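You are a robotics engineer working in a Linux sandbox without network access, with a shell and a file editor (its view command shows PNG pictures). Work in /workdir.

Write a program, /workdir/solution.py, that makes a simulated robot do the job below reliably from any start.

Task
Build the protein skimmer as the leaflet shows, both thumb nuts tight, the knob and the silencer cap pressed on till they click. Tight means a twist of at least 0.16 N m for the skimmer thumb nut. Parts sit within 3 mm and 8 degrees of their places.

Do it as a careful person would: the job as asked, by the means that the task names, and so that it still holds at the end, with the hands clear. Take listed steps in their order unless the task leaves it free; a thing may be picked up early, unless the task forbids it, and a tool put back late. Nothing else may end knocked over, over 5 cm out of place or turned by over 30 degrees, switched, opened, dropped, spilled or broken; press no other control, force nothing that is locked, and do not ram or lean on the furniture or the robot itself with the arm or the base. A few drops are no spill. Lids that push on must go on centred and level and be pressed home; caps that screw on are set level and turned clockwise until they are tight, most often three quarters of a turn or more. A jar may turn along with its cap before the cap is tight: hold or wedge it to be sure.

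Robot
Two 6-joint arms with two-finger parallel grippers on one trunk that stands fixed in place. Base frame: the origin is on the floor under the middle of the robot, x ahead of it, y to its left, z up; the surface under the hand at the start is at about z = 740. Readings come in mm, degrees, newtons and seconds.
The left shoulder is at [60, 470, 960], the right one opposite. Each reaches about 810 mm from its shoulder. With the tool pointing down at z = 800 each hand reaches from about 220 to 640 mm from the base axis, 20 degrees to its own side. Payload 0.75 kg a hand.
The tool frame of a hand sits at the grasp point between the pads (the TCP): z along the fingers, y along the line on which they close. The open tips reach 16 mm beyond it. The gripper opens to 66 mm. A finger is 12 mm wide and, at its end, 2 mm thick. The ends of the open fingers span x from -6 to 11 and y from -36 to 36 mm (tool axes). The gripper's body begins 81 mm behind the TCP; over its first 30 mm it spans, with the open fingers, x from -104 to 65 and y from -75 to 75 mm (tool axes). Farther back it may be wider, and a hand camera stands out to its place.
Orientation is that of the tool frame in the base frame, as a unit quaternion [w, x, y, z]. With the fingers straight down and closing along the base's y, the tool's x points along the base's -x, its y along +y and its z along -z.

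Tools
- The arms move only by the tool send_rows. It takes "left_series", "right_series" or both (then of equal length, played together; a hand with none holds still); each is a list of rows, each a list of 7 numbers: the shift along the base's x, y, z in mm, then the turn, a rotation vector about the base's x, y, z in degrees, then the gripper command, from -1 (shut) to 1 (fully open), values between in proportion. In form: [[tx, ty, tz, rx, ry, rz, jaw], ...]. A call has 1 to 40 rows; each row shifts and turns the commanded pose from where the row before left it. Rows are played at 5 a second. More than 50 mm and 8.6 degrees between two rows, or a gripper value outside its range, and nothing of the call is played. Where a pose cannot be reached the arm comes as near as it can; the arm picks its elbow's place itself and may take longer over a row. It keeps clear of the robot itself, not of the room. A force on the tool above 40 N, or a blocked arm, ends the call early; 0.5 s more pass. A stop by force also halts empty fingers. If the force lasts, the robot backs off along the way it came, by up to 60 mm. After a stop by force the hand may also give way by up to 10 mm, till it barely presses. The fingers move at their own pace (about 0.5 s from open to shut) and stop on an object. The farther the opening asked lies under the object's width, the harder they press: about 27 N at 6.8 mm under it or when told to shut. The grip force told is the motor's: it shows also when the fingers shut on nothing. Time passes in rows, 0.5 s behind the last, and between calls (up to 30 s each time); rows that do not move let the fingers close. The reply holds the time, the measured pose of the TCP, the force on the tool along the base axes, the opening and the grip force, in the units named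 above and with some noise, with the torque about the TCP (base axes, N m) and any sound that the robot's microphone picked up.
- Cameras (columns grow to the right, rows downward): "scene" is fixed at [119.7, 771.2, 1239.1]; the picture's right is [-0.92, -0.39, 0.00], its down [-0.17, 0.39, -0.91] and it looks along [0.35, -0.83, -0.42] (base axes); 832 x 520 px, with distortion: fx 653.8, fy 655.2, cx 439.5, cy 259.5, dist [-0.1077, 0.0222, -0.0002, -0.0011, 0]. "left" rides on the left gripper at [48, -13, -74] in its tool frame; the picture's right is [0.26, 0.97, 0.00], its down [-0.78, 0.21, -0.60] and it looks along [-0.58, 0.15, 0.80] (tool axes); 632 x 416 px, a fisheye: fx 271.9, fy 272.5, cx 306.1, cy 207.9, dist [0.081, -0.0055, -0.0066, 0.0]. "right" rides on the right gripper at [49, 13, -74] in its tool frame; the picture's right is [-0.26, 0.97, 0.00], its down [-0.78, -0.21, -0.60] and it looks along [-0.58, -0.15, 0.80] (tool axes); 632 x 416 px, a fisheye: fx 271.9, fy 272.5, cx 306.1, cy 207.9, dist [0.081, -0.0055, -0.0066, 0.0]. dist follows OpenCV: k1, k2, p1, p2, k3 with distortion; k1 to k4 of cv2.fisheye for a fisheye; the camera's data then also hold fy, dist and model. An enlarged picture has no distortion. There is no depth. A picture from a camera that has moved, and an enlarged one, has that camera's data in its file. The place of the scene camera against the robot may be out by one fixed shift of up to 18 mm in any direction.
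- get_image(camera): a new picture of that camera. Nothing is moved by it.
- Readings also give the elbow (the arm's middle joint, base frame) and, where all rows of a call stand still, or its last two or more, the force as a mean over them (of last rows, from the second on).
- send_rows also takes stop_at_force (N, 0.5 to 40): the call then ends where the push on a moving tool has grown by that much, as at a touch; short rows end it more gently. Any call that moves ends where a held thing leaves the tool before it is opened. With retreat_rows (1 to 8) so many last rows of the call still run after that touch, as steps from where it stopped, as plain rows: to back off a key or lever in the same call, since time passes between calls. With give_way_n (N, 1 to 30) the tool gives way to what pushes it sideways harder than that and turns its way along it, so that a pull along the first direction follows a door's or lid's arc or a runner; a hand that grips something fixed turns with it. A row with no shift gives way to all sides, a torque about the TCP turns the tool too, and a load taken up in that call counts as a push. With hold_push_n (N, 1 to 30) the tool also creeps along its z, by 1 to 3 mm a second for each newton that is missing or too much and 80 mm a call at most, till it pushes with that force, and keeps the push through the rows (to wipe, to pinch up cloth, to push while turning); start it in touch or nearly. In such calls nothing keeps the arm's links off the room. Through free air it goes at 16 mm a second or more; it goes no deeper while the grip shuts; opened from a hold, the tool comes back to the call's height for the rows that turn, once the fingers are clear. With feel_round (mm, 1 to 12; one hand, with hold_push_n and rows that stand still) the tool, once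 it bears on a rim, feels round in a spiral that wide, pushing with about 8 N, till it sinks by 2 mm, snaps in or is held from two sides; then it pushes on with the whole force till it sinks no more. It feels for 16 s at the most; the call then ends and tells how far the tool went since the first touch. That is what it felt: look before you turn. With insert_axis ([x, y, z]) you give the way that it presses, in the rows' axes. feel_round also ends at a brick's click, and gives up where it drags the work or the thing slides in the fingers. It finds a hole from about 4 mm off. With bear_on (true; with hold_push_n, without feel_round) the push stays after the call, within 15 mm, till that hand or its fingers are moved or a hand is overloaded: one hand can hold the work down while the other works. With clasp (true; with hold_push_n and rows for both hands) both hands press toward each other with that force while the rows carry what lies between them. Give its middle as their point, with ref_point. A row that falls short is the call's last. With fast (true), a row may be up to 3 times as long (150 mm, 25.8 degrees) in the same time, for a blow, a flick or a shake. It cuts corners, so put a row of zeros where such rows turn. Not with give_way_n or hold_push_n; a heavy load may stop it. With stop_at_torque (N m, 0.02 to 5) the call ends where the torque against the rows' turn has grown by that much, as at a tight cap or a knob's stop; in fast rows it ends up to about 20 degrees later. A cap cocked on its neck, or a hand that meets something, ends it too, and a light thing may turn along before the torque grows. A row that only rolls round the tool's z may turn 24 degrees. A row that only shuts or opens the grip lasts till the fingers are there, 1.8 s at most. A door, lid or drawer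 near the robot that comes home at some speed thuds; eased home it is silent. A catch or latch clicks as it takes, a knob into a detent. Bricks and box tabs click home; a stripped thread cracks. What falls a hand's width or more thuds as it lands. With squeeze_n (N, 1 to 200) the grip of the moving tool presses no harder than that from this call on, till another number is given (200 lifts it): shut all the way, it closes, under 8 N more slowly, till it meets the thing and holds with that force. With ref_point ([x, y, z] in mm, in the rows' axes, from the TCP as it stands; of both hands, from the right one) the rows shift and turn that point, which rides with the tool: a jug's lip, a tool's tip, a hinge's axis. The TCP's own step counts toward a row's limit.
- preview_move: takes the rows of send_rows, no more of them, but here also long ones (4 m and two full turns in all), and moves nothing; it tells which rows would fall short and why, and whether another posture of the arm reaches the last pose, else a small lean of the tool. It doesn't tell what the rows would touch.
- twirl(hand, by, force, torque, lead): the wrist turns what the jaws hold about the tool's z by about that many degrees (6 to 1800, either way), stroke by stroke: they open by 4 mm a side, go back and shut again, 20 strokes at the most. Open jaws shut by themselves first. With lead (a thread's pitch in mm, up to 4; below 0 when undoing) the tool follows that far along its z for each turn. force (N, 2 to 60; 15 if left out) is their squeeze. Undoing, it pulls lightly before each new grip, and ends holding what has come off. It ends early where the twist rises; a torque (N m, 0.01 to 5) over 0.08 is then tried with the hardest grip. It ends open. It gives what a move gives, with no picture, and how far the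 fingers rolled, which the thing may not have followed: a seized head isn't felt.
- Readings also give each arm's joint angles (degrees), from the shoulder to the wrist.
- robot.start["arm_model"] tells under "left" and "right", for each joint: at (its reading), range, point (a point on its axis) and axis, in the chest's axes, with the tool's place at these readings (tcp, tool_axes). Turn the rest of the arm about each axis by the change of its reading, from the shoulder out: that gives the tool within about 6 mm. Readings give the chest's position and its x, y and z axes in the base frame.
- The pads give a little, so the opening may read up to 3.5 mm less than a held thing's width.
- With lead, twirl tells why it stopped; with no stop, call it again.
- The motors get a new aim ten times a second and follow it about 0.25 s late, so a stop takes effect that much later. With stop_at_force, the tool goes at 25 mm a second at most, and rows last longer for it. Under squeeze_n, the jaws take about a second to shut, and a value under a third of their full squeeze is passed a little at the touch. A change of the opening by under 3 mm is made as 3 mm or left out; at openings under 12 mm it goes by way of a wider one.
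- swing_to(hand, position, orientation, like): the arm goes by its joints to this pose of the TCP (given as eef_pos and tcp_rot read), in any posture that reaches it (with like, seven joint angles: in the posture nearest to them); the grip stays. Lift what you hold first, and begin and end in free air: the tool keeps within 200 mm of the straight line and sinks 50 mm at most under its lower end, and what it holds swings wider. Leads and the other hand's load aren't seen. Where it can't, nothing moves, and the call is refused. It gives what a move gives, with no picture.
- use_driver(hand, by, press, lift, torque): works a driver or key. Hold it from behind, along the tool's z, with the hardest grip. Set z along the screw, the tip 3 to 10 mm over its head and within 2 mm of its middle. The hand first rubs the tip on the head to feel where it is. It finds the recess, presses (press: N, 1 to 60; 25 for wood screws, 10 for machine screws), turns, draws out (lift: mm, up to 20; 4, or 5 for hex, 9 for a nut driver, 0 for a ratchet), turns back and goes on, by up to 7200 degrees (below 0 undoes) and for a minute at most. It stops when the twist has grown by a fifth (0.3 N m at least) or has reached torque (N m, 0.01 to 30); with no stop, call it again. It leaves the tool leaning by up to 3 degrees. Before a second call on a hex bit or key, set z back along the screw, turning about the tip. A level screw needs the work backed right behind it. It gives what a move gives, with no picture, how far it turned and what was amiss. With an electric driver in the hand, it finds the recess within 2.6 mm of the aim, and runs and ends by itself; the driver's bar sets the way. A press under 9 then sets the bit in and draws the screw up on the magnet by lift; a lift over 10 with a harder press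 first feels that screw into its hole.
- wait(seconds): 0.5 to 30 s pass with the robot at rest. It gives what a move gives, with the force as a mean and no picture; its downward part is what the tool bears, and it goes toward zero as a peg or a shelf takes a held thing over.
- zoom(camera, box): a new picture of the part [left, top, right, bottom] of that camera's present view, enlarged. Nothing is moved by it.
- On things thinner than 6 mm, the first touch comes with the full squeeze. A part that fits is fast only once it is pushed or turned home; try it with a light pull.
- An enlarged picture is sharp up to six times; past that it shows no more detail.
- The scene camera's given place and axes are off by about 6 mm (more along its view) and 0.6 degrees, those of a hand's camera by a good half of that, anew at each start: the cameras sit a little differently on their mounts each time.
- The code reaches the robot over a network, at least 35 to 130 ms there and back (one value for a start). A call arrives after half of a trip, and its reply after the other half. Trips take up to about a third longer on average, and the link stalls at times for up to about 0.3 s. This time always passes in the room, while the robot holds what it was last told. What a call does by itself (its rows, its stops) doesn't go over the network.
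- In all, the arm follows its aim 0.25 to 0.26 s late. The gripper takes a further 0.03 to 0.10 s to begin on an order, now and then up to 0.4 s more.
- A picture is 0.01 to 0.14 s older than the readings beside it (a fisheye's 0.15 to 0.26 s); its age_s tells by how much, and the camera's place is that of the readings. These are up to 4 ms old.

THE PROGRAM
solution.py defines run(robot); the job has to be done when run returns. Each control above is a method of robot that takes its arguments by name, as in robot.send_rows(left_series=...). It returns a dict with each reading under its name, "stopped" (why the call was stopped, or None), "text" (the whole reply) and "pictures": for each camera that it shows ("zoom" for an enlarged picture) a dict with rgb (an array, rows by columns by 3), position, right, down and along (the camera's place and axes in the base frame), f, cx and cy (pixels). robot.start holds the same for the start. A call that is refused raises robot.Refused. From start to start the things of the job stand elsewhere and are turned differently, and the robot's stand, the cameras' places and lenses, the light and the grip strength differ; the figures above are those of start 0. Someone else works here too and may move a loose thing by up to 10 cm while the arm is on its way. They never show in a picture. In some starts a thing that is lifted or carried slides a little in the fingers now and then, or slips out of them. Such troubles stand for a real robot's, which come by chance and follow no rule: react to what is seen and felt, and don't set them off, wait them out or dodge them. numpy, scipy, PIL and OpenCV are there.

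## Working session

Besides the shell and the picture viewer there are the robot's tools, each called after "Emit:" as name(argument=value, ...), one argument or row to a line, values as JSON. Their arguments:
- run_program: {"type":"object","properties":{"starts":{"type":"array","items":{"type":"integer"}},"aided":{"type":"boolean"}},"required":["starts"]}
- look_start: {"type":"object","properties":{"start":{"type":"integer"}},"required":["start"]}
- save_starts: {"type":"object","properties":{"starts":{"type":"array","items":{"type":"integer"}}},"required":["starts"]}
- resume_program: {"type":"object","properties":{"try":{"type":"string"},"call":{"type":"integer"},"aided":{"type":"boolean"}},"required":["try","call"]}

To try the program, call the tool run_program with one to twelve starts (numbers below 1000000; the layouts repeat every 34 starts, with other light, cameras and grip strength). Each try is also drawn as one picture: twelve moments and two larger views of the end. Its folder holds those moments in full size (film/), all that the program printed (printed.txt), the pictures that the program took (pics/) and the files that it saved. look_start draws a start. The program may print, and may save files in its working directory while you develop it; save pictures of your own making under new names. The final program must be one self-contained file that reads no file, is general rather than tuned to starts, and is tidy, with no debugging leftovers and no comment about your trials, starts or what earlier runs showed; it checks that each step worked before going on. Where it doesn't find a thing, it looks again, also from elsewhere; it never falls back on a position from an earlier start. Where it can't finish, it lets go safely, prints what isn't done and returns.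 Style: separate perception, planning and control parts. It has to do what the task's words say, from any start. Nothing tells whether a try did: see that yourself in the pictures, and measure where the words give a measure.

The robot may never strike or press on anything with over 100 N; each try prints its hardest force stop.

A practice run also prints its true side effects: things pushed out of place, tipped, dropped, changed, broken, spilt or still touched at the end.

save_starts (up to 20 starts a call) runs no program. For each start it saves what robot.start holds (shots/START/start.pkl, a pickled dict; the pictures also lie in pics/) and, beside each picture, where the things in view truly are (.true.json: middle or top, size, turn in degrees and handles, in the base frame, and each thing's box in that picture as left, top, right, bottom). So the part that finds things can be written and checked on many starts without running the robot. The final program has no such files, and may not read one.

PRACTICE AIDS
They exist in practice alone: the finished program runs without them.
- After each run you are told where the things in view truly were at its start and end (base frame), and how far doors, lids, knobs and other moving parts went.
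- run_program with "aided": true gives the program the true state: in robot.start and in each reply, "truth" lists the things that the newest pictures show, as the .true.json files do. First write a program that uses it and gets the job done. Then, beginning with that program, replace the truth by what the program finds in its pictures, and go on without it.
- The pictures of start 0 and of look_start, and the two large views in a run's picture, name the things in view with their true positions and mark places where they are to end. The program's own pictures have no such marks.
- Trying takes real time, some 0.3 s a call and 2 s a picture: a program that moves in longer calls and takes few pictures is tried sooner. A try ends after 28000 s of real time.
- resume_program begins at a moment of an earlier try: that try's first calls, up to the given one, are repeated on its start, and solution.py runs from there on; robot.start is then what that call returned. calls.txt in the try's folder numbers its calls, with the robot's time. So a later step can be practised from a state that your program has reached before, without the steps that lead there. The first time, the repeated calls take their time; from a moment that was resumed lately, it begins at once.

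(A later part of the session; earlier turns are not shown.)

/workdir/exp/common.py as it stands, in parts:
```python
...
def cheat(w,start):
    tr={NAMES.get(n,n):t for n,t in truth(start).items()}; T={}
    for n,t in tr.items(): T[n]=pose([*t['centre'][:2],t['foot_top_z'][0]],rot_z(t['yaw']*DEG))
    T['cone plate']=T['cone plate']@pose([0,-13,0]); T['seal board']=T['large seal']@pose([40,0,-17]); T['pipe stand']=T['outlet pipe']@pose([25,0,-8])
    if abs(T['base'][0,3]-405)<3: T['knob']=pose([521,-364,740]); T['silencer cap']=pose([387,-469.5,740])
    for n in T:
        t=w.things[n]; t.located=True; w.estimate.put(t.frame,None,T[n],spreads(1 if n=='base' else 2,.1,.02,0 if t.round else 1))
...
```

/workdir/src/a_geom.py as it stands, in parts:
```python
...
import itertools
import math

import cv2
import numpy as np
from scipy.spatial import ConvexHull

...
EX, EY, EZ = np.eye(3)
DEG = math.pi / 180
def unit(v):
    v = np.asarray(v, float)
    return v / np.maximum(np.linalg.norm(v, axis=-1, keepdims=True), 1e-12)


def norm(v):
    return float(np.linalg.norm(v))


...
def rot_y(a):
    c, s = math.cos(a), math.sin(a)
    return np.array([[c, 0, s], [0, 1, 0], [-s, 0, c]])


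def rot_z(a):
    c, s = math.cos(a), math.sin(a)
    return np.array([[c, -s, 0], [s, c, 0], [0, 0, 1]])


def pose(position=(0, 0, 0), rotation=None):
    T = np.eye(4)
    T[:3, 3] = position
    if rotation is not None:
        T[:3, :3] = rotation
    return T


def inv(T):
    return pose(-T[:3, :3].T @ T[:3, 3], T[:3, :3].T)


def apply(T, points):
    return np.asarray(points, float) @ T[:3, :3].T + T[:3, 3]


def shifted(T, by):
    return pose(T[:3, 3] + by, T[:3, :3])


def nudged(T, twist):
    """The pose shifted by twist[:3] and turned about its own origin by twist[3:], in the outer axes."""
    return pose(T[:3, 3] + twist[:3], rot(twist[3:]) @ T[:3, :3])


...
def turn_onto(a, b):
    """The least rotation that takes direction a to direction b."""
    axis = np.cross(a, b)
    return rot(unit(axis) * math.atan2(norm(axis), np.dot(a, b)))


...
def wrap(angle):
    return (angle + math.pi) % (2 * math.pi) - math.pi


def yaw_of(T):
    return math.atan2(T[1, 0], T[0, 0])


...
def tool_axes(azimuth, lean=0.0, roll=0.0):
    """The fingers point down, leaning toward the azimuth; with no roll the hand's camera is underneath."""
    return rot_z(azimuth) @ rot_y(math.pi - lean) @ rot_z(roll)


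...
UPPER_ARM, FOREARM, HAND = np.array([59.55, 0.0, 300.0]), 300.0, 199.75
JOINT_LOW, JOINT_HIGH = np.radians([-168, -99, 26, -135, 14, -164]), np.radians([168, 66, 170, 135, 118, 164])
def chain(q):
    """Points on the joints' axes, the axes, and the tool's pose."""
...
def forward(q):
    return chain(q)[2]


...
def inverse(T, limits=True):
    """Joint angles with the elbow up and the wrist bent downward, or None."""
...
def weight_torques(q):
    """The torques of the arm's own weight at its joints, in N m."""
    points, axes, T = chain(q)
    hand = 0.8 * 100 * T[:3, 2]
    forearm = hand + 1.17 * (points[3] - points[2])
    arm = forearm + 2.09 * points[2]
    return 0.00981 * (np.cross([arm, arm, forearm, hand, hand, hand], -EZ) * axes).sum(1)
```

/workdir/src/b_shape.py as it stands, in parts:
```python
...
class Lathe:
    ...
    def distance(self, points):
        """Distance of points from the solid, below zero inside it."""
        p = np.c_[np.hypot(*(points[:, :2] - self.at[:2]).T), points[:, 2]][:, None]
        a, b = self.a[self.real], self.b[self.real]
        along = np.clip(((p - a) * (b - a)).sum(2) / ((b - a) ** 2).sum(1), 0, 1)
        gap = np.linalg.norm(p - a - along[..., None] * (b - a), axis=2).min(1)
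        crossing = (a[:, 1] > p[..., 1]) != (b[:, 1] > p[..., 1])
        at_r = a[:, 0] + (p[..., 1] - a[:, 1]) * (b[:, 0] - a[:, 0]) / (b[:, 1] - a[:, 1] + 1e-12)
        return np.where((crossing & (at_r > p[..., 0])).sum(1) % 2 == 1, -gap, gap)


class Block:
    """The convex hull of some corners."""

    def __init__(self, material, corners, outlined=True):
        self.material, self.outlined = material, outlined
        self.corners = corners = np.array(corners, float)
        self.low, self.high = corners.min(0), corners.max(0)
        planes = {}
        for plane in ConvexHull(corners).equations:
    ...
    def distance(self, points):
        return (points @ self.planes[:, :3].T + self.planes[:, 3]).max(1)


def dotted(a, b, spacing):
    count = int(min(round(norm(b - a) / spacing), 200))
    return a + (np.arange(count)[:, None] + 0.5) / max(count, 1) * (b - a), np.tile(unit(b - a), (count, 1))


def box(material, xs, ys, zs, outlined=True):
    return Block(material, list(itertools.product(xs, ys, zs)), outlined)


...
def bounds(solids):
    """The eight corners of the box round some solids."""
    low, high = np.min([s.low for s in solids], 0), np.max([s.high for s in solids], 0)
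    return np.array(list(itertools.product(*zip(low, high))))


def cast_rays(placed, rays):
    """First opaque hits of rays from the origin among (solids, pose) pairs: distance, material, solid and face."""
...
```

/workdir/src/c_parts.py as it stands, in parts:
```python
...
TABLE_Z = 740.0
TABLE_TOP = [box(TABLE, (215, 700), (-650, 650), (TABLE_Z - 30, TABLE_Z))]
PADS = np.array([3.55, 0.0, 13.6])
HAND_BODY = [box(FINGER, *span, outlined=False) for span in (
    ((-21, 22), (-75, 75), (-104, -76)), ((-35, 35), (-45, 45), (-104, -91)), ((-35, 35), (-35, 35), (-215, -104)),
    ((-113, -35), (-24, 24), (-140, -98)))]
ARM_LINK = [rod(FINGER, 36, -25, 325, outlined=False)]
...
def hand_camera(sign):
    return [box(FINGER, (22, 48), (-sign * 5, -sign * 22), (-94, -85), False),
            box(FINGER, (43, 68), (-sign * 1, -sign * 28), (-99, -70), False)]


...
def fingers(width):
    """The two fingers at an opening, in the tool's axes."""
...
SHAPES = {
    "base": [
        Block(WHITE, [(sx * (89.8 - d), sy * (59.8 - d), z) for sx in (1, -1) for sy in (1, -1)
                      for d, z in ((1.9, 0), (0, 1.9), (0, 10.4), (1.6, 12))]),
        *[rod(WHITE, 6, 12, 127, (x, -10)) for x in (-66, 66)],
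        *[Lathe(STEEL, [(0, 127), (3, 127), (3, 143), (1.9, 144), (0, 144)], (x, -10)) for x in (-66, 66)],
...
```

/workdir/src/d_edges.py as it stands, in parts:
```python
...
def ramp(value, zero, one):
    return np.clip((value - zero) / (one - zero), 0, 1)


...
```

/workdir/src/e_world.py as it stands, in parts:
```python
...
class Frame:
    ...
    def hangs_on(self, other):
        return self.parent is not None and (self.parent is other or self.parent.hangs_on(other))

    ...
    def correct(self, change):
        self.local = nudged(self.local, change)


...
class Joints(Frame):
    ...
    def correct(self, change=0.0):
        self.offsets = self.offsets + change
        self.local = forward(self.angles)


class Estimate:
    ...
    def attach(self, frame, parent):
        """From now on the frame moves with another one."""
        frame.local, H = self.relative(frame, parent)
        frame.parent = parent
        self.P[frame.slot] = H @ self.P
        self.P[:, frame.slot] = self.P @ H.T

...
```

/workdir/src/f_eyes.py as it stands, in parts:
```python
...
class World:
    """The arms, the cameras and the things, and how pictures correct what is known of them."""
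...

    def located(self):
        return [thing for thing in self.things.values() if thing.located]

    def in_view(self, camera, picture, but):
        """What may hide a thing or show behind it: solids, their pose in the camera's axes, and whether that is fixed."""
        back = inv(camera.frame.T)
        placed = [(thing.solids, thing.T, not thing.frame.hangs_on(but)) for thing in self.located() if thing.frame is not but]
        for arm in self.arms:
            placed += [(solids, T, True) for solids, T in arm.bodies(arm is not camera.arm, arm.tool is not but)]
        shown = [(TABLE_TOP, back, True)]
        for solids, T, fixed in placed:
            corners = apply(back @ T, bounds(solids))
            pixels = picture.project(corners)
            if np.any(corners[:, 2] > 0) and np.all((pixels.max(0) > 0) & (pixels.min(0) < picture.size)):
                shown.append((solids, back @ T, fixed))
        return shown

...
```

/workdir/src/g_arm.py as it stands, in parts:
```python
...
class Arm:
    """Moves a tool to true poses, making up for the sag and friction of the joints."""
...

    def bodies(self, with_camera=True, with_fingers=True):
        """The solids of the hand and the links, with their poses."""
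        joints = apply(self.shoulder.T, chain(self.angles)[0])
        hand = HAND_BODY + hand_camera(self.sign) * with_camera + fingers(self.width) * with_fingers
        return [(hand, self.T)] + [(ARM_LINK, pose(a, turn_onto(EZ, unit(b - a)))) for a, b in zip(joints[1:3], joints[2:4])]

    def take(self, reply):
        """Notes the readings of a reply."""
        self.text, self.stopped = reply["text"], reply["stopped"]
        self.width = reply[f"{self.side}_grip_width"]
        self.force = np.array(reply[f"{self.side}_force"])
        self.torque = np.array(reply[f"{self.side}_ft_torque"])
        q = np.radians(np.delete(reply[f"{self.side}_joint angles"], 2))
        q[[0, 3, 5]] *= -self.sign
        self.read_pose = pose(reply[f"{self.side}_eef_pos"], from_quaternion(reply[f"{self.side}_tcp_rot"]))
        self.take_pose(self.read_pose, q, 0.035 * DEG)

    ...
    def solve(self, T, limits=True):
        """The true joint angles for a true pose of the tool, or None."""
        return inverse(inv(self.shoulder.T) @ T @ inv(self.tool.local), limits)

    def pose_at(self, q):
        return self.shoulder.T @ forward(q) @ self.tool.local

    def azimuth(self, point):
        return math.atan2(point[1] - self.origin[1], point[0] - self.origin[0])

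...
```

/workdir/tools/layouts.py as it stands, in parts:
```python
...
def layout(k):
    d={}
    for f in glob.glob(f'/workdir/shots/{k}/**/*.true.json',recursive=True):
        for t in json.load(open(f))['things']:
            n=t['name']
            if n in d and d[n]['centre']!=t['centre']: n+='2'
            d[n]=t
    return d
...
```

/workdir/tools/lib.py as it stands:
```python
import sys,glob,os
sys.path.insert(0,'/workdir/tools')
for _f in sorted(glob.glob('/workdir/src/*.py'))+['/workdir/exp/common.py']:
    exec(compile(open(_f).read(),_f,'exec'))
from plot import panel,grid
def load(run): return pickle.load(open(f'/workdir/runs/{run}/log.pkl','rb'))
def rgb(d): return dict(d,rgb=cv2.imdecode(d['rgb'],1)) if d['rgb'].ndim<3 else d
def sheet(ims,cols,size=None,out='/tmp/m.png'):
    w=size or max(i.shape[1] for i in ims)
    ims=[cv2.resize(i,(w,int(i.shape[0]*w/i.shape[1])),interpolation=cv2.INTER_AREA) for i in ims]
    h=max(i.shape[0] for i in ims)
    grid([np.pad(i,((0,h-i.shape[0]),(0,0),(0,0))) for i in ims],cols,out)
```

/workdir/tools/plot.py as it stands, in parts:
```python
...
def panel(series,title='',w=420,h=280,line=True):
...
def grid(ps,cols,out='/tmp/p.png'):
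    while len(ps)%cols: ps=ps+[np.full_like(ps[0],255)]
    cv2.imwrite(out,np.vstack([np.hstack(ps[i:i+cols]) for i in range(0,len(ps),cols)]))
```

View /tmp/m.png

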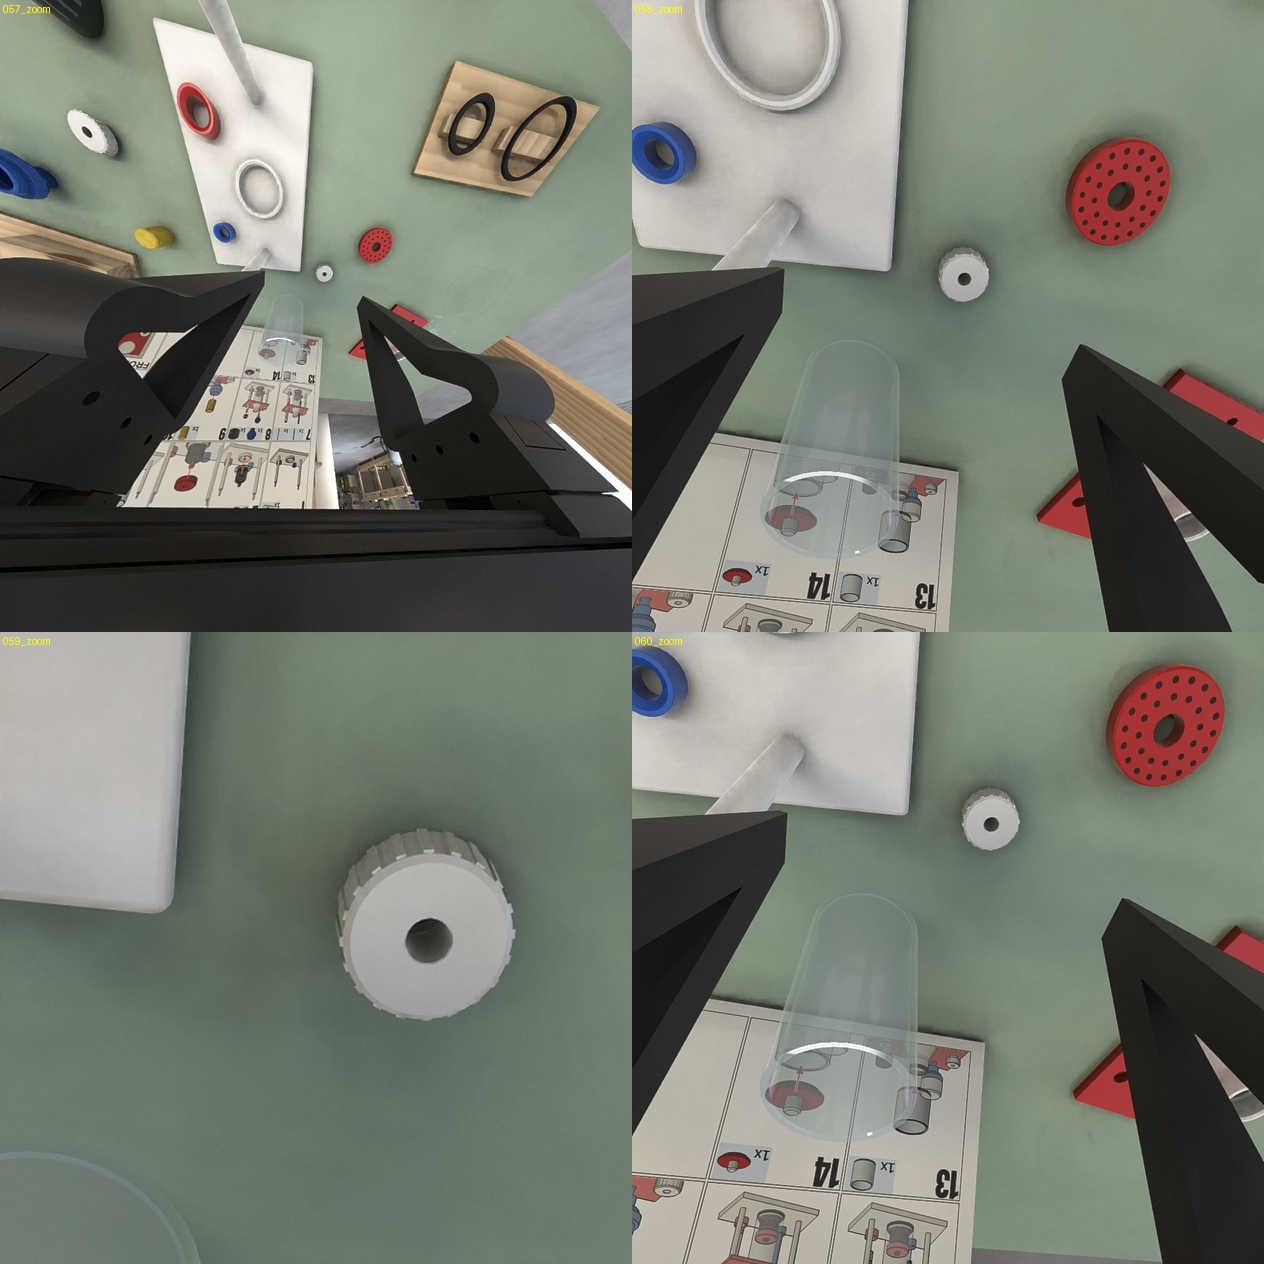

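```bash
cd /workdir
cat > tools/sag.py <<'E'
from lib import *
R=[e for run in sys.argv[1:] for e in load(run) if 'want' in e]
print(len(R))
W=np.array([e['want'] for e in R]);D=np.array([e['d'] for e in R])/DEG;A=np.array([e['aim'] for e in R]);G=np.array([e['got'] for e in R]);S=np.array([e['side']=='left' for e in R]);N=np.array([e['rows'] for e in R])
tau=np.array([weight_torques(q) for q in G]); Y=(G-A)/DEG
ps=[]
for j in range(6):
    ok=np.abs(Y[:,j])<4
    x=tau[:,j] if j not in(0,5) else G[:,j]/DEG
    ps.append(panel([(x[m],Y[m,j]) for m in (ok&(D[:,j]>0)&S,ok&(D[:,j]>0)&~S,ok&(D[:,j]<0)&S,ok&(D[:,j]<0)&~S)],'got-aim j%d vs tau'%j,line=False))
for j in range(6):
    ok=np.abs(Y[:,j])<4
    ps.append(panel([(np.arcsinh(D[m,j]/.1),((G-W)/DEG)[m,j]) for m in (ok&(N==1),ok&(N>1))],'got-want j%d vs asinh(d/.1)'%j,line=False))
grid(ps,3)
E
cd tools; python3 sag.py 012_start3
```

```text
172
```

View /tmp/p.png

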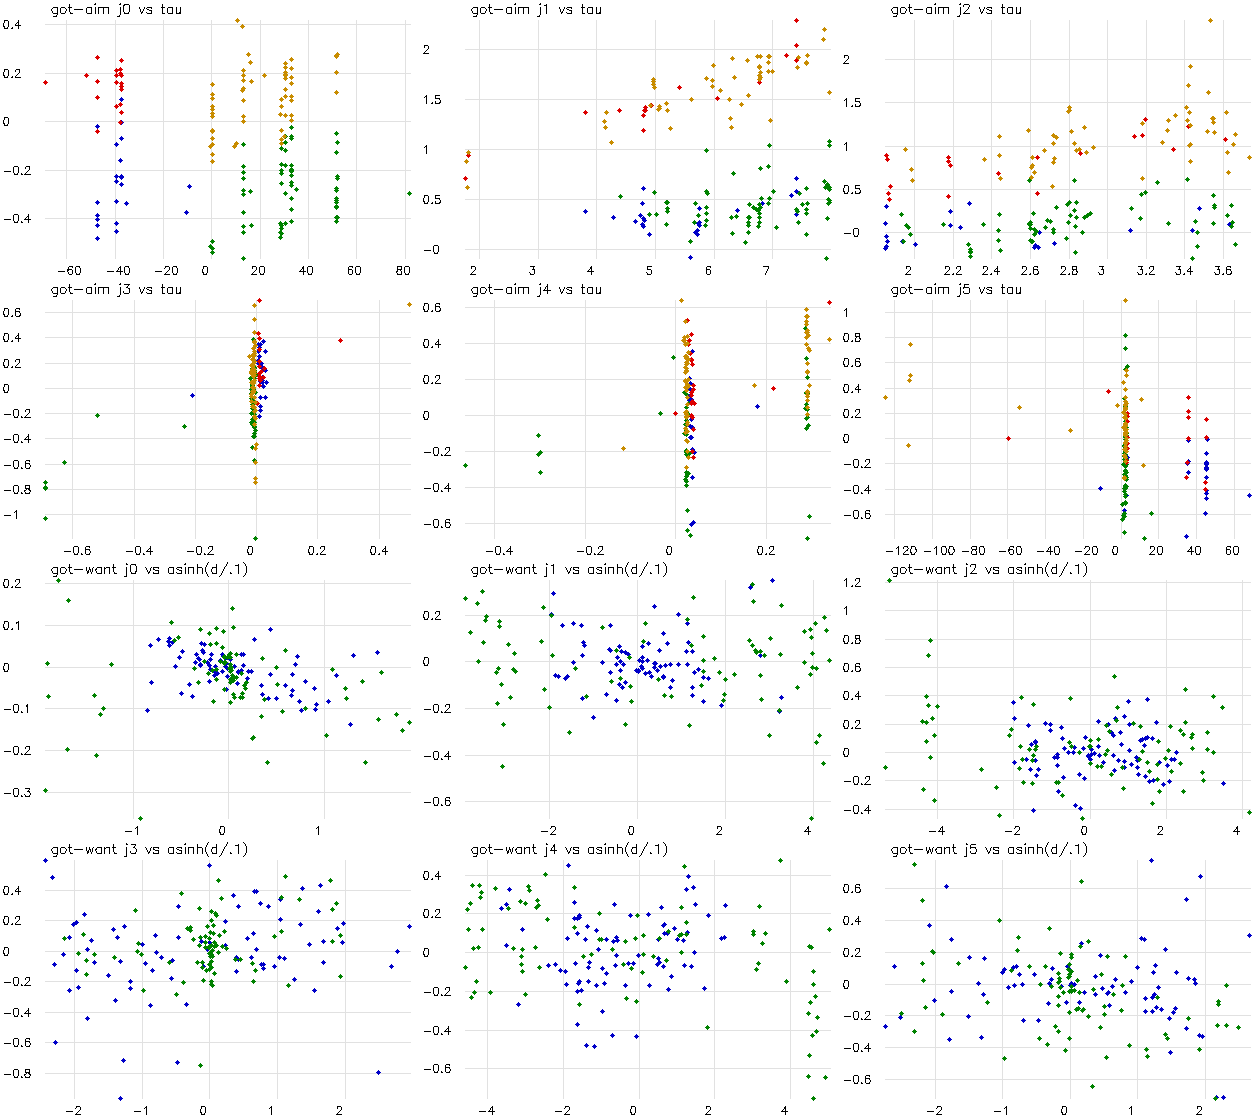

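```bash
cd /workdir; python3 - <<'E'
import re
s=open('src/b_shape.py').read()
s=s.replace('''        return np.where((crossing & (at_r > p[..., 0])).sum(1) % 2 == 1, -gap, gap)
''','''        return np.where((crossing & (at_r > p[..., 0])).sum(1) % 2 == 1, -gap, gap)

    def surface(self, spacing):
        """Points on the faces that look outward or up."""
        rings = []
        for a, b, n in zip(self.a, self.b, self.normals):
            for r, z in np.linspace(a, b, int(norm(b - a) / spacing) + 2)[1:] if n.max() > 0.1 else [b]:
                turn = np.linspace(0, 2 * math.pi, int(2 * math.pi * r / spacing) + 1, endpoint=False)
                rings.append(np.c_[r * np.cos(turn), r * np.sin(turn), np.full(len(turn), z)])
        return np.vstack(rings) + self.at
''')
s=s.replace('''        return (points @ self.planes[:, :3].T + self.planes[:, 3]).max(1)
''','''        return (points @ self.planes[:, :3].T + self.planes[:, 3]).max(1)

    def surface(self, spacing):
        """Points on the top and the sides of the box round the block."""
        points = lattice(*(np.linspace(a, b, int((b - a) / spacing) + 2) for a, b in zip(self.low, self.high)))
        return points[(points == self.high).any(1) | (points == self.low)[:, :2].any(1)]


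def lattice(*axes):
    return np.stack(np.meshgrid(*axes, indexing="ij"), -1).reshape(-1, len(axes))
''')
open('src/b_shape.py','w').write(s)
s=open('src/a_geom.py').read()
s=s.replace("import math\n","import math\nfrom typing import NamedTuple\n")
s=s.replace('''def nudged(T, twist):''','''def raised(T, by):
    return shifted(T, EZ * by)


def spun(T, angle):
    """The pose turned about its own z."""
    return pose(T[:3, 3], T[:3, :3] @ rot_z(angle))


def nudged(T, twist):''')
open('src/a_geom.py','w').write(s)
E
cat >> src/c_parts.py <<'E'


class Grip(NamedTuple):
    """Where the pads take a part: across its middle, or across its wall at a radius."""
    height: float
    width: float
    wall: float = 0.0
    lift: float = 25.0
    pinch: float = 66.0
    centre: tuple = (0, 0)


GRIPS = {
    "base": Grip(17, 50.3, centre=(0, -10)), "large seal": Grip(4.3, 3.1, wall=27.6), "pump": Grip(30, 40),
    "bubble plate": Grip(7, 47.1), "body tube": Grip(99, 58), "cone plate": Grip(41, 36), "thumb nut": Grip(11, 25.1),
    "air pipe": Grip(136, 10, lift=52), "outlet pipe": Grip(140, 16, lift=52), "silencer": Grip(24, 37, lift=40),
    "knob": Grip(10, 28.3), "foam": Grip(26, 22.4, pinch=3), "silencer cap": Grip(19, 36.7), "neck tube": Grip(54, 28),
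    "small seal": Grip(4.3, 4.4, wall=16.8), "collection cup": Grip(50, 58.1), "cup lid": Grip(19, 18),
}


class Step(NamedTuple):
    """A part goes to a seat in its host's axes; the gates are the heights above the seat at which it must enter."""
    part: str
    host: str
    seat: tuple
    gates: tuple
    finish: str = "press"


LEAFLET = [
    Step("large seal", "base", (0, -10, 12), (9.5,), "slip on"),
    Step("pump", "base", (0, -10, 12), (10,)),
    Step("bubble plate", "pump", (0, 0, 40), (16,)),
    Step("body tube", "base", (0, -10, 17), (47, 5)),
    Step("cone plate", "base", (0, -10, 127), (17,)),
    Step("first nut", "base", (-66, -10, 135), (9,), "screw"),
    Step("second nut", "base", (66, -10, 135), (9,), "screw"),
    Step("air pipe", "cone plate", (-46, 46, -115), (123, 14)),
    Step("outlet pipe", "cone plate", (46, 46, -115), (123, 14)),
    Step("silencer", "air pipe", (0, 0, 133), (12,)),
    Step("knob", "outlet pipe", (0, 0, 138), (12,), "click"),
    Step("foam", "silencer", (0, 0, 18), (17.6,)),
    Step("silencer cap", "silencer", (0, 0, 27), (23, 8.6), "click"),
    Step("neck tube", "cone plate", (0, 0, 36), (14,)),
    Step("small seal", "neck tube", (0, 0, 14), (49.6,), "slip on"),
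    Step("collection cup", "neck tube", (0, 0, 19), (44.6,)),
    Step("cup lid", "collection cup", (0, 0, 53.7), (6,)),
]
E
cat > src/h_plan.py <<'E'


# ======================================================================
# Planning: clearance, ways through the air, grasps and places
# ======================================================================

SPINS = np.radians(np.arange(0, 360, 15))
LEANS = np.radians([0, 10, -10, 20, -20, 28, -28, 35, -35, 41, 46, 52])


def surface(solids, spacing):
    return np.vstack([solid.surface(spacing) for solid in solids])


@functools.lru_cache
def cloud(kind):
    return surface(SHAPES[kind], 5.0)


def beyond(value, limit, scale):
    """A cost that grows with the square of how far a value lies past a limit."""
    return max((value - limit) / scale, 0.0) ** 2


class Obstacles:
    """Points to keep clear of."""

    def __init__(self, clouds):
        self.points = np.vstack([np.zeros((0, 3)), *clouds])

    @classmethod
    def of_things(cls, placed):
        return cls(apply(T, cloud(thing.kind)) for thing, T in placed)

    @classmethod
    def of_arm(cls, arm, *postures):
        return cls(apply(T, surface(solids, 22.0)) for q in postures for solids, T in arm.bodies(q))

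    def near(self, point, radius):
        return Obstacles([self.points[np.linalg.norm(self.points[:, :2] - point[:2], axis=1) < radius]])

    def gap(self, solids, T, enough):
        """The distance to some solids at a pose, if it is less than enough."""
        lowest = apply(T, bounds(solids))[:, 2].min()
        x, y, z = points = apply(inv(T), self.points[self.points[:, 2] > lowest - enough]).T.copy()
        for solid in solids:
            low, high = solid.low - max(enough, 0), solid.high + max(enough, 0)
            near = (z > low[2]) & (z < high[2]) & (x > low[0]) & (x < high[0]) & (y > low[1]) & (y < high[1])
            if near.any():
                enough = min(enough, solid.distance(points[:, near].T).min())
        return enough


def height_over_table(solids, T):
    return min(apply(T, solid.corners)[:, 2].min() for solid in solids) - TABLE_Z


def posture_cost(q):
    """Low where the elbow is bent, the wrist is far from straight and no joint is near its end."""
    if q is None:
        return math.inf
    _, _, elbow, twist, pitch, roll = q / DEG
    return beyond(elbow, 52, -18) + beyond(pitch, 35, -14) + (twist / 75) ** 2 + 0.5 * (roll / 150) ** 4


def grasp(thing, spin, lean, side=1):
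    """The tool's pose in a part's axes. A nut is held on the wrist's axis, so that the wrist can turn it."""
    grip, R = GRIPS[thing.kind], tool_axes(spin, lean)
    pads = PADS * [0, 1, 1] if thing.kind == "thumb nut" and lean == 0 else PADS
    return pose([*grip.centre, grip.height] + side * grip.wall * R[:, 1] - R @ pads, R)


def open_width(thing):
    return min(GRIPS[thing.kind].width + 12, Arm.OPEN)


def approach_height(thing, T, tool):
    """How far the tool must rise from a grasp till the fingertips are well above the part."""
    return apply(T, thing.corners)[:, 2].max() - apply(tool, PADS)[2] + 24


def home_posture(arm):
    return arm.solve(pose([250, 380 * arm.sign, 1030], tool_axes(-0.4 * arm.sign)))


class Carry(NamedTuple):
    """An arm takes a part by a grasp and sets it at a pose."""
    cost: float = math.inf
    arm: Arm = None
    grasp: np.ndarray = None
    goal: np.ndarray = None


class Planner:
    def __init__(self, world):
        self.world = world
        self.reserved = []

    def standing(self, *but):
        """The things that stand in the room, with their poses."""
        return [(thing, thing.T) for thing in self.world.located()
                if thing not in but and not any(thing.frame.hangs_on(arm.tool) for arm in self.world.arms)]

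    def way(self, arm, goal):
        """Joint angles to pass on the lowest free way to a posture, or None."""
        things = Obstacles.of_things(self.standing())
        other = self.world.other(arm)
        neighbour = Obstacles.of_arm(other, other.angles)
        held = [thing for thing in self.world.located() if thing.frame.parent is arm.tool]

        def gap(q):
            bodies = arm.bodies(q, max(arm.opening, arm.width))
            floor = height_over_table(*bodies[0]) + 8
            for thing in held:
                bodies.append((thing.solids, arm.pose_at(q) @ thing.frame.local))
                floor = min(floor, apply(bodies[-1][1], thing.corners)[:, 2].min() - TABLE_Z + 8)
            return min(floor, *(min(things.gap(*body, 22), neighbour.gap(*body, 50) - 28) for body in bodies))

        def free(stations, margin):
            for a, b in zip([start, *stations], stations):
                for share in np.linspace(0, 1, int(np.abs(b - a) @ [520, 350, 250, 200, 200, 110] / 18) + 2)[1:]:
                    q = a + (b - a) * share
                    allowed = min(near - 2 + 0.05 * norm(forward(q)[:3, 3] - point) for point, near in ends)
                    if gap(q) < min(margin, allowed):
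                        return False
            return True

        start = arm.angles
        ends = [(forward(q)[:3, 3], gap(q)) for q in (start, goal)]
        lowest = min(point[2] for point, _ in ends)
        for margin in (20, 12, 6):
            if free([goal], margin):
                return [goal]
            for detour, rise in itertools.product((False, True), range(40, 440, 45)):
                middle = (climb(home_posture(arm), lowest + rise) or [home_posture(arm)])[-1:] * detour
                stations = climb(start, lowest + rise) + middle + climb(goal, lowest + rise)[::-1] + [goal]
                if free(stations, margin):
                    return stations
        return None

    def grasp_costs(self, arm, thing, T, grasps, rise, obstacles, bound):
        """For each grasp of a part at a pose, the cost of coming to it from above."""
        hand, tips = HAND_BODY + hand_camera(arm.sign), fingers(open_width(thing))
        itself = Obstacles.of_things([(thing, T)])
        costs = np.full(len(grasps), math.inf)
        for k, G in enumerate(grasps):
            tool = T @ G
            cost = posture_cost(arm.solve(tool))
            if cost >= bound[k] or min(height_over_table(tips, tool) - 1.2, height_over_table(hand, tool) - 6) < 0:
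                continue
            top = max(rise, approach_height(thing, T, tool))
            cost = max(cost, 0.7 * posture_cost(arm.solve(raised(tool, top + 8))))
            gap = 14.0
            for up in np.linspace(4, top, 3) if cost < bound[k] else ():
                at = raised(tool, up)
                gap = obstacles.gap(tips, at, obstacles.gap(hand, at, gap + 4) - 4)
                if gap < 2.5 or itself.gap(tips, at, 3) < 1.5 or itself.gap(hand, at, 8) < 7:
                    break
            else:
                costs[k] = cost + beyond(gap, 14, -7)
        return costs

    def carry(self, thing, start, goal, rise=0.0, leans=LEANS, bound=math.inf, placed=None):
        """The best way for one arm to take a part from one pose to another."""
        everything = Obstacles.of_things(self.standing(thing) if placed is None else placed)
        here, there = (everything.near(T[:3, 3], 260) for T in (start, goal))
        best, lift = Carry(bound), GRIPS[thing.kind].lift
        for lean, arm, side in itertools.product(leans, self.world.arms, (1, -1) if GRIPS[thing.kind].wall else (1,)):
            own = (lean / (28 * DEG)) ** 2 + 0.3 * (lean < 0)
            if own >= best.cost:
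                continue
            grasps = [grasp(thing, spin, lean, side) for spin in SPINS]
            taking = own + self.grasp_costs(arm, thing, start, grasps, lift, here, np.full(len(SPINS), best.cost - own))
            first = np.full(len(SPINS), taking.argmin()) if thing.round else np.arange(len(SPINS))
            if taking.min() >= best.cost:
                continue
            left = np.where(np.isinf(taking[first]), 0, min(best.cost, 1e9) - taking[first])
            total = taking[first] + self.grasp_costs(arm, thing, goal, grasps, rise, there, left)
            k = total.argmin()
            if total[k] < best.cost:
                best = Carry(total[k], arm, grasps[first[k]], spun(goal, SPINS[k] - SPINS[first[k]]))
        return best if best.arm else Carry()

    def free_places(self, thing):
        """Poses on the table at which a part would stand clear of everything, the handiest first."""
        taken = np.vstack([apply(T, cloud(other.kind))[::3, :2] for other, T in self.standing(thing)])
        radius = np.linalg.norm(cloud(thing.kind)[:, :2], axis=1).max()
        spots = lattice(np.arange(270, 600, 20), np.arange(-480, 481, 20)).astype(float)
        room = cKDTree(taken).query(spots)[0] - radius
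        for other, T in self.reserved:
            room = np.minimum(room, cKDTree(apply(T, cloud(other.kind))[:, :2]).query(spots)[0] - radius - 35)
        reach = np.min([np.linalg.norm(spots - arm.origin[:2], axis=1) for arm in self.world.arms], axis=0)
        cost = np.abs(reach - 470) / 100 + np.linalg.norm(spots - thing.T[:2, 3], axis=1) / 300 + 2 * ramp(room, 50, 10)
        cost[(room < 12) | (spots[:, 0] - radius < TABLE_TOP[0].low[0] + 20)] = math.inf
        while cost.min() < math.inf:
            spot = spots[cost.argmin()]
            cost[np.linalg.norm(spots - spot, axis=1) < 55] = math.inf
            for turn in (0,) if thing.round else (0, 1, -1, 2):
                yield pose([*spot, TABLE_Z], rot_z(yaw_of(thing.T) + turn * math.pi / 2))

    def aside(self, thing):
        """A carry of a part to a free place."""
        best = Carry()
        for count, place in enumerate(self.free_places(thing)):
            best = min(best, self.carry(thing, thing.T, place, bound=best.cost), key=lambda carry: carry.cost)
            if best.cost < 1 + 0.5 * count:
                break
        return best

    def route(self, thing, goal, rise=0.0, leans=LEANS):
        """The carries that bring a part to a pose: one, or two with a new grasp on the table between them."""
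        direct = self.carry(thing, thing.T, goal, rise, leans)
        best, bound = [direct] if direct.arm else [], direct.cost - 3
        for count, place in enumerate(self.free_places(thing)):
            if bound < 1.5 + 0.4 * count:
                break
            second = self.carry(thing, place, goal, rise, leans, bound)
            first = self.carry(thing, thing.T, place, bound=bound - second.cost) if second.arm else second
            if first.arm:
                best, bound = [first, second], first.cost + second.cost
        return best

    def in_the_way(self, T):
        """The things that would stand too near the base at a pose."""
        plate, near = SHAPES["base"][0], []
        for thing, at in self.standing(self.world.things["base"]):
            points = apply(inv(T) @ at, cloud(thing.kind)[::4]) * [1, 1, 0] + 6 * EZ
            roomy = thing.round and thing.kind not in ("pump", "bubble plate", "body tube")
            if thing.frame.parent is None and plate.distance(points).min() < (35 if roomy else 14):
                near.append(thing)
        return near

    def work_place(self):
        """A pose for the base at which both arms reach it well and the nuts can be turned from straight above."""
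        base, plate = self.world.things["base"], self.world.things["cone plate"]
        shoulders = np.array([arm.origin[:2] for arm in self.world.arms])
        poses = [pose([x, y, TABLE_Z], rot_z(yaw)) for x, y, yaw in lattice(range(290, 420, 25), range(-120, 121, 20), SPINS[::2])]
        ranked = []
        for T in [base.T] + poses:
            studs = apply(T, [step.seat for step in LEAFLET if step.finish == "screw"])
            reach = np.linalg.norm(studs[:, None, :2] - shoulders, axis=2)
            if reach.min(1).max() < 565 and apply(T, base.corners)[:, 0].min() > TABLE_TOP[0].low[0] + 8:
                near = self.in_the_way(T)
                if all(thing.round for thing in near):
                    cost = beyond(reach.mean(0).max(), 530, 35) + beyond(reach.min(1).max(), 520, 30) + len(near)
                    ranked.append((cost, T, near))
        best, bound = None, math.inf
        for count, (cost, T, near) in enumerate(sorted(ranked, key=lambda entry: entry[0])):
            if cost + 0.15 * count >= bound:
                break
            if not np.allclose(T, base.T):
                cost += 1 + 0.5 * min(self.carry(base, base.T, T, placed=self.standing(base, *near)).cost, 30)
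            if cost < bound:
                placed = self.standing(base, plate, *near) + [(base, T)]
                cost += 0.5 * min(self.carry(plate, plate.T, T @ pose((0, -10, 127)), 35, placed=placed).cost, 10)
            if cost < bound:
                best, bound = T, cost
        return best

    def viewpoints(self, arm, point, clear_of=(), distances=(230, 280, 340), hidden_by=(), radius=25.0):
        """Postures from which a hand's camera sees a point from the side, the best first."""
        things = Obstacles.of_things(self.standing())
        other = self.world.other(arm)
        neighbour = Obstacles.of_arm(other, *(clear_of or [other.angles]))
        placed = [(thing.solids, T) for thing, T in self.standing()] + list(hidden_by)
        ranked = []
        for distance, around, elevation in itertools.product(distances, (0, 20, -20, 40, -40), (22, 35, 50)):
            q = view_posture(arm, point, distance, arm.azimuth(point) + around * DEG, elevation * DEG)
            if q is None:
                continue
            bodies = arm.bodies(q, Arm.OPEN)
            if height_over_table(*bodies[0]) < 40 or any(things.gap(*body, 25) < 25 or neighbour.gap(*body, 60) < 60
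                                                         for body in bodies):
                continue
            eye = (arm.pose_at(q) @ self.world.eyes[arm].frame.local)[:3, 3]
            targets = point + np.linspace(-radius, radius, 7)[:, None] * unit(np.cross(point - eye, EZ))
            depth = cast_rays([(solids, shifted(T, -eye)) for solids, T in placed], unit(targets - eye))[0]
            cost = 6 * np.mean(depth < distance - radius - 15) + distance / 100 + elevation / 30 + norm(q - arm.angles) / 3
            ranked.append((cost + 0.5 * posture_cost(q), q))
        return [q for _, q in sorted(ranked, key=lambda entry: entry[0])]


def climb(q, level):
    """Postures that take the tool straight up to a level over the shoulder, drawing it in where the arm is too short."""
    T, stations = forward(q), []
    rise = level - T[2, 3]
    for up in np.linspace(0, rise, int(rise / 70) + 2)[1:] if rise > 5 else ():
        wrist = T[:3, 3] - T[:3, 2] * HAND + up * EZ
        wrist[2] = min(wrist[2], 480)
        wrist[:2] *= min(1, math.sqrt(599 ** 2 - wrist[2] ** 2) / norm(wrist[:2]))
        higher = inverse(pose(wrist + T[:3, 2] * HAND, T[:3, :3]), limits=False)
        higher[5] = q[5] + wrap(higher[5] - q[5])
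        stations.append(np.clip(higher, JOINT_LOW, JOINT_HIGH))
    return stations


def view_posture(arm, point, distance, azimuth, elevation, roll=0.0):
    """Joint angles at which the hand's camera looks past the fingers at a point, or None."""
    sight = rot_z(azimuth) @ rot_y(elevation) @ EX
    R = tool_axes(azimuth, 0, roll)
    R = turn_onto(R @ unit([-0.3, 0, 1]), sight) @ R
    return arm.solve(pose(point - sight * distance - R @ [48, -13 * arm.sign, -74], R))
E
python3 - <<'E'
s=open('/workdir/src/a_geom.py').read()
s=s.replace("import ConvexHull","import ConvexHull, cKDTree")
open('/workdir/src/a_geom.py','w').write(s)
s=open('/workdir/src/g_arm.py').read()
a=s.index("    def bodies("); b=s.index("    def take(self")
s=s[:a]+'''    def bodies(self, q, width=OPEN, with_camera=True):
        """The solids of the hand and the links at some joint angles, with their poses; no width leaves out the fingers."""
        joints = apply(self.shoulder.T, chain(q)[0])
        hand = HAND_BODY + hand_camera(self.sign) * with_camera + ([] if width is None else fingers(width))
        links = [(ARM_LINK, pose(a, turn_onto(EZ, unit(b - a)))) for a, b in zip(joints[1:3], joints[2:4])]
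        return [(hand, self.pose_at(q)), *links]

'''+s[b:]
open('/workdir/src/g_arm.py','w').write(s)
s=open('/workdir/src/f_eyes.py').read()
s=s.replace('''            placed += [(solids, T, True) for solids, T in arm.bodies(arm is not camera.arm, arm.tool is not but)]''','''            bodies = arm.bodies(arm.angles, None if arm.tool is but else arm.width, arm is not camera.arm)
            placed += [(solids, T, True) for solids, T in bodies]''')
s=s.replace('''    def located(self):''','''    def other(self, arm):
        return self.arms[arm is self.arms[0]]

    def located(self):''')
open('/workdir/src/f_eyes.py','w').write(s)
E
ls shots/0 shots/0/pics; python3 -c "
import pickle;d=pickle.load(open('/workdir/shots/0/start.pkl','rb'));print(d.keys())"; grep -n "sound\|heard\|click" runs/012_start3/calls.txt | head -3; sed -n 88,92p runs/012_start3/calls.txt | cut -c1-300
```

```text
shots/0:
pics
start.pkl

shots/0/pics:
000_left.json
000_left.png
000_left.true.json
000_right.json
000_right.png
000_right.true.json
000_scene.json
000_scene.png
000_scene.true.json
dict_keys(['stopped', 'text', 'time', 'left_eef_pos', 'left_tcp_rot', 'left_force', 'left_ft_torque', 'left_grip_width', 'left_gripper_force', 'left_joint angles', 'left_elbow', 'right_eef_pos', 'right_tcp_rot', 'right_force', 'right_ft_torque', 'right_grip_width', 'right_gripper_force', 'right_joint angles', 'right_elbow', 'chest position', 'chest axes', 'pictures', 'arm_model'])
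88 104.5 s send_rows
89 105.3 s send_rows
90 106.8 s send_rows
91 108.6 s send_rows
92 109.7 s wait
```

```bash
cd /workdir; cat > tools/dry.py <<'E'
from lib import *
from layouts import layout
class Fake:
    def __init__(s,k): s.start=pickle.load(open(f'/workdir/shots/{k}/start.pkl','rb'))
def lean_of(G): return round(math.degrees(math.atan2(-G[2,0],-G[2,2])))
def go(k):
    r=Fake(k); w=World(r); cheat(w,dict(truth=list(layout(k).values()))); P=Planner(w); S=w.things; t0=time.time()
    def tele(a,q): a.joints.read=q; a.joints.correct()
    for a in w.arms: tele(a,home_posture(a))
    for n,p in(('knob',(450,-300)),('silencer cap',(450,300))):
        if not S[n].located: S[n].frame.local=pose([*p,740]); S[n].frame.local=next(P.free_places(S[n])); S[n].located=True
    W=P.work_place(); out=[]
    if W is None: print(k,'NO PLACE'); return
    P.reserved=[(S['base'],W)]; near=P.in_the_way(W)
    print(k,'place',W[:2,3],round(yaw_of(W)/DEG),'from',S['base'].T[:2,3],round(yaw_of(S['base'].T)/DEG),[t.name for t in near],'%.0fs'%(time.time()-t0))
    def do(t,c,rise):
        a=c.arm; T=t.T@c.grasp; s=''
        q=a.solve(raised(T,approach_height(t,t.T,T)))
        if P.way(a,q) is None: s+='!W1'
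        tele(a,a.solve(T)); w.estimate.attach(t.frame,a.tool); tele(a,a.solve(raised(T,GRIPS[t.kind].lift)));a.opening=a.width=GRIPS[t.kind].width
        T=c.goal@c.grasp
        if P.way(a,a.solve(raised(T,rise))) is None: s+='!W2'
        tele(a,a.solve(T)); w.estimate.attach(t.frame,None); tele(a,a.solve(raised(T,approach_height(t,t.T,T))))
        out.append('%s:%s%d/%.1f%s'%(t.name.replace('silencer ','')[:4],a.side[0].upper(),lean_of(c.grasp),c.cost,s))
    for t in near:
        c=P.aside(t); do(t,c,25); tele(c.arm,home_posture(c.arm))
    if not np.allclose(W,S['base'].T):
        c=P.carry(S['base'],S['base'].T,W); do(S['base'],c,25)
    out.append('|')
    for st in LEAFLET:
        t=S[st.part]; goal=S[st.host].T@pose(st.seat); rise=st.gates[0]+14
        if st.finish=='slip on': seat=goal; goal=raised(goal,st.gates[0]-2); rise=16
        cs=P.route(t,goal,rise,[0] if st.finish=='screw' else LEANS)
        if not cs: out.append(t.name+' FAIL'); t.frame.local=goal; continue
        if len(cs)>1: tele(w.other(cs[0].arm),home_posture(w.other(cs[0].arm))); do(t,cs[0],25); out.append('>'); cs=[P.carry(t,t.T,goal,rise,[0] if st.finish=='screw' else LEANS)]
        c=cs[0]; a=c.arm; o=w.other(a); T=c.goal@c.grasp; qs=[a.solve(T),a.solve(raised(T,rise))]
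        v=P.viewpoints(o,goal[:3,3]+EZ*(rise-14),qs,hidden_by=[])
        if v:
            if P.way(o,v[0]) is None: out.append('!WV')
            tele(o,v[0])
        else: out.append('!V'); tele(o,home_posture(o))
        do(t,c,rise)
        if st.finish=='slip on': t.frame.local=seat
    print('   ',' '.join(out),'%.0fs'%(time.time()-t0),flush=True)
for k in sys.argv[1:]: go(int(k))
E
cd tools; export OMP_NUM_THREADS=1 OPENBLAS_NUM_THREADS=1; (timeout 500 python3 dry.py 0 1 2 > /tmp/d0.txt 2>&1 &  timeout 500 python3 dry.py 3 4 5 > /tmp/d1.txt 2>&1; wait); cat /tmp/d0.txt /tmp/d1.txt
```

```text
0 place [290. -60.] -90 from [ 492. -105.] -7 ['bubble plate'] 2s
    bubb:R0/0.0 base:R28/1.7 | larg:L0/1.9 pump:L10/1.1 bubb:R0/0.1 body:L10/0.1 cone:L10/0.2 firs:L10/0.1 > firs:L0/0.0 !WV seco:R0/0.1!W1 air :R20/0.7 outl:R20/0.8 sile:R0/0.0 knob:R0/0.1 foam:R0/0.3 cap:L10/0.3 neck:R0/0.0 smal:L10/4.4 coll:R0/0.0 cup :R0/0.0 24s
1 place [290.   0.] 90 from [538.  33.] 89 ['foam', 'second nut'] 1s
    foam:R0/0.1 seco:R0/0.0 base:L-28/2.7 | larg:L0/2.0 pump:L0/0.7 bubb:L0/0.1 body:L0/0.0 cone:L20/0.6 firs:L20/0.9 > firs:R0/0.1 seco:R-28/2.0 > seco:L0/0.0 !WV air :R0/0.0 outl:R20/0.5 sile:R10/0.2 knob:R10/0.3 foam:R0/0.3 cap:L10/0.3 neck:R10/0.1 smal:L0/3.2 coll:R10/0.2 cup :R10/0.2 26s
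2 place [290.  20.] -90 from [423.  88.] 179 [] 2s
    base:L28/1.7 | !WV larg:L0/1.9 pump:L41/3.1 bubb:L0/0.1 body:L10/0.1 cone:L10/0.1 firs:L35/2.1 > firs:L0/0.0 !WV seco:R0/0.0 air :R28/1.3 outl:R28/1.0!W1 sile:R20/0.5 knob:R0/0.1 foam:R20/1.9 cap:L0/0.1 neck:R10/0.1 smal:L0/3.1 coll:R10/0.2 cup :R10/0.8 27s
3 place [290.   0.] 90 from [405.   3.] -170 [] 2s
    base:R28/1.5 | larg:L0/2.0 pump:R0/0.8 bubb:L0/0.1 body:L20/0.6 cone:L0/0.0 firs:L20/0.6 > firs:R0/0.1 seco:R46/5.6 > seco:L0/0.0 !WV air :R0/0.1 outl:R20/0.5 sile:R0/0.0 knob:R10/0.3 foam:R0/0.3 cap:R0/0.1 neck:R10/0.1 smal:L0/3.2 coll:R10/0.2 cup :R10/0.4 34s
4 place [290.   0.] 90 from [593.  61.] 92 ['neck tube'] 1s
    neck:R0/0.0 base:L41/3.4 | larg:L0/2.0 pump:L0/0.4 bubb:L0/0.1 body:L0/0.0 cone:L0/0.0 firs:L28/1.8 > firs:R0/0.0 !WV seco:L0/0.0!W1 !WV air :R10/0.3 outl:R20/0.9 sile:R0/0.0 knob:R10/0.3 foam:L-10/1.2 cap:L10/0.3 neck:R10/0.1 smal:L0/3.2 coll:R10/0.1 cup :R10/0.3 30s
5 place [290.  20.] -90 from [538.  32.] -93 ['second nut'] 2s
    seco:R10/0.2 base:L28/3.5 | !WV larg:L0/2.0 pump:L0/0.4 bubb:L0/0.1 body:L0/0.0 cone:L10/0.1 firs:L0/0.0 !WV seco:R0/0.0 air :R28/1.3 outl:R20/0.7!W1 sile:R20/0.5 knob:R0/0.1 foam:R20/1.5 cap:L0/0.1 neck:R10/0.1 smal:L0/3.1 coll:R10/0.3 cup :R10/0.6 24s
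```

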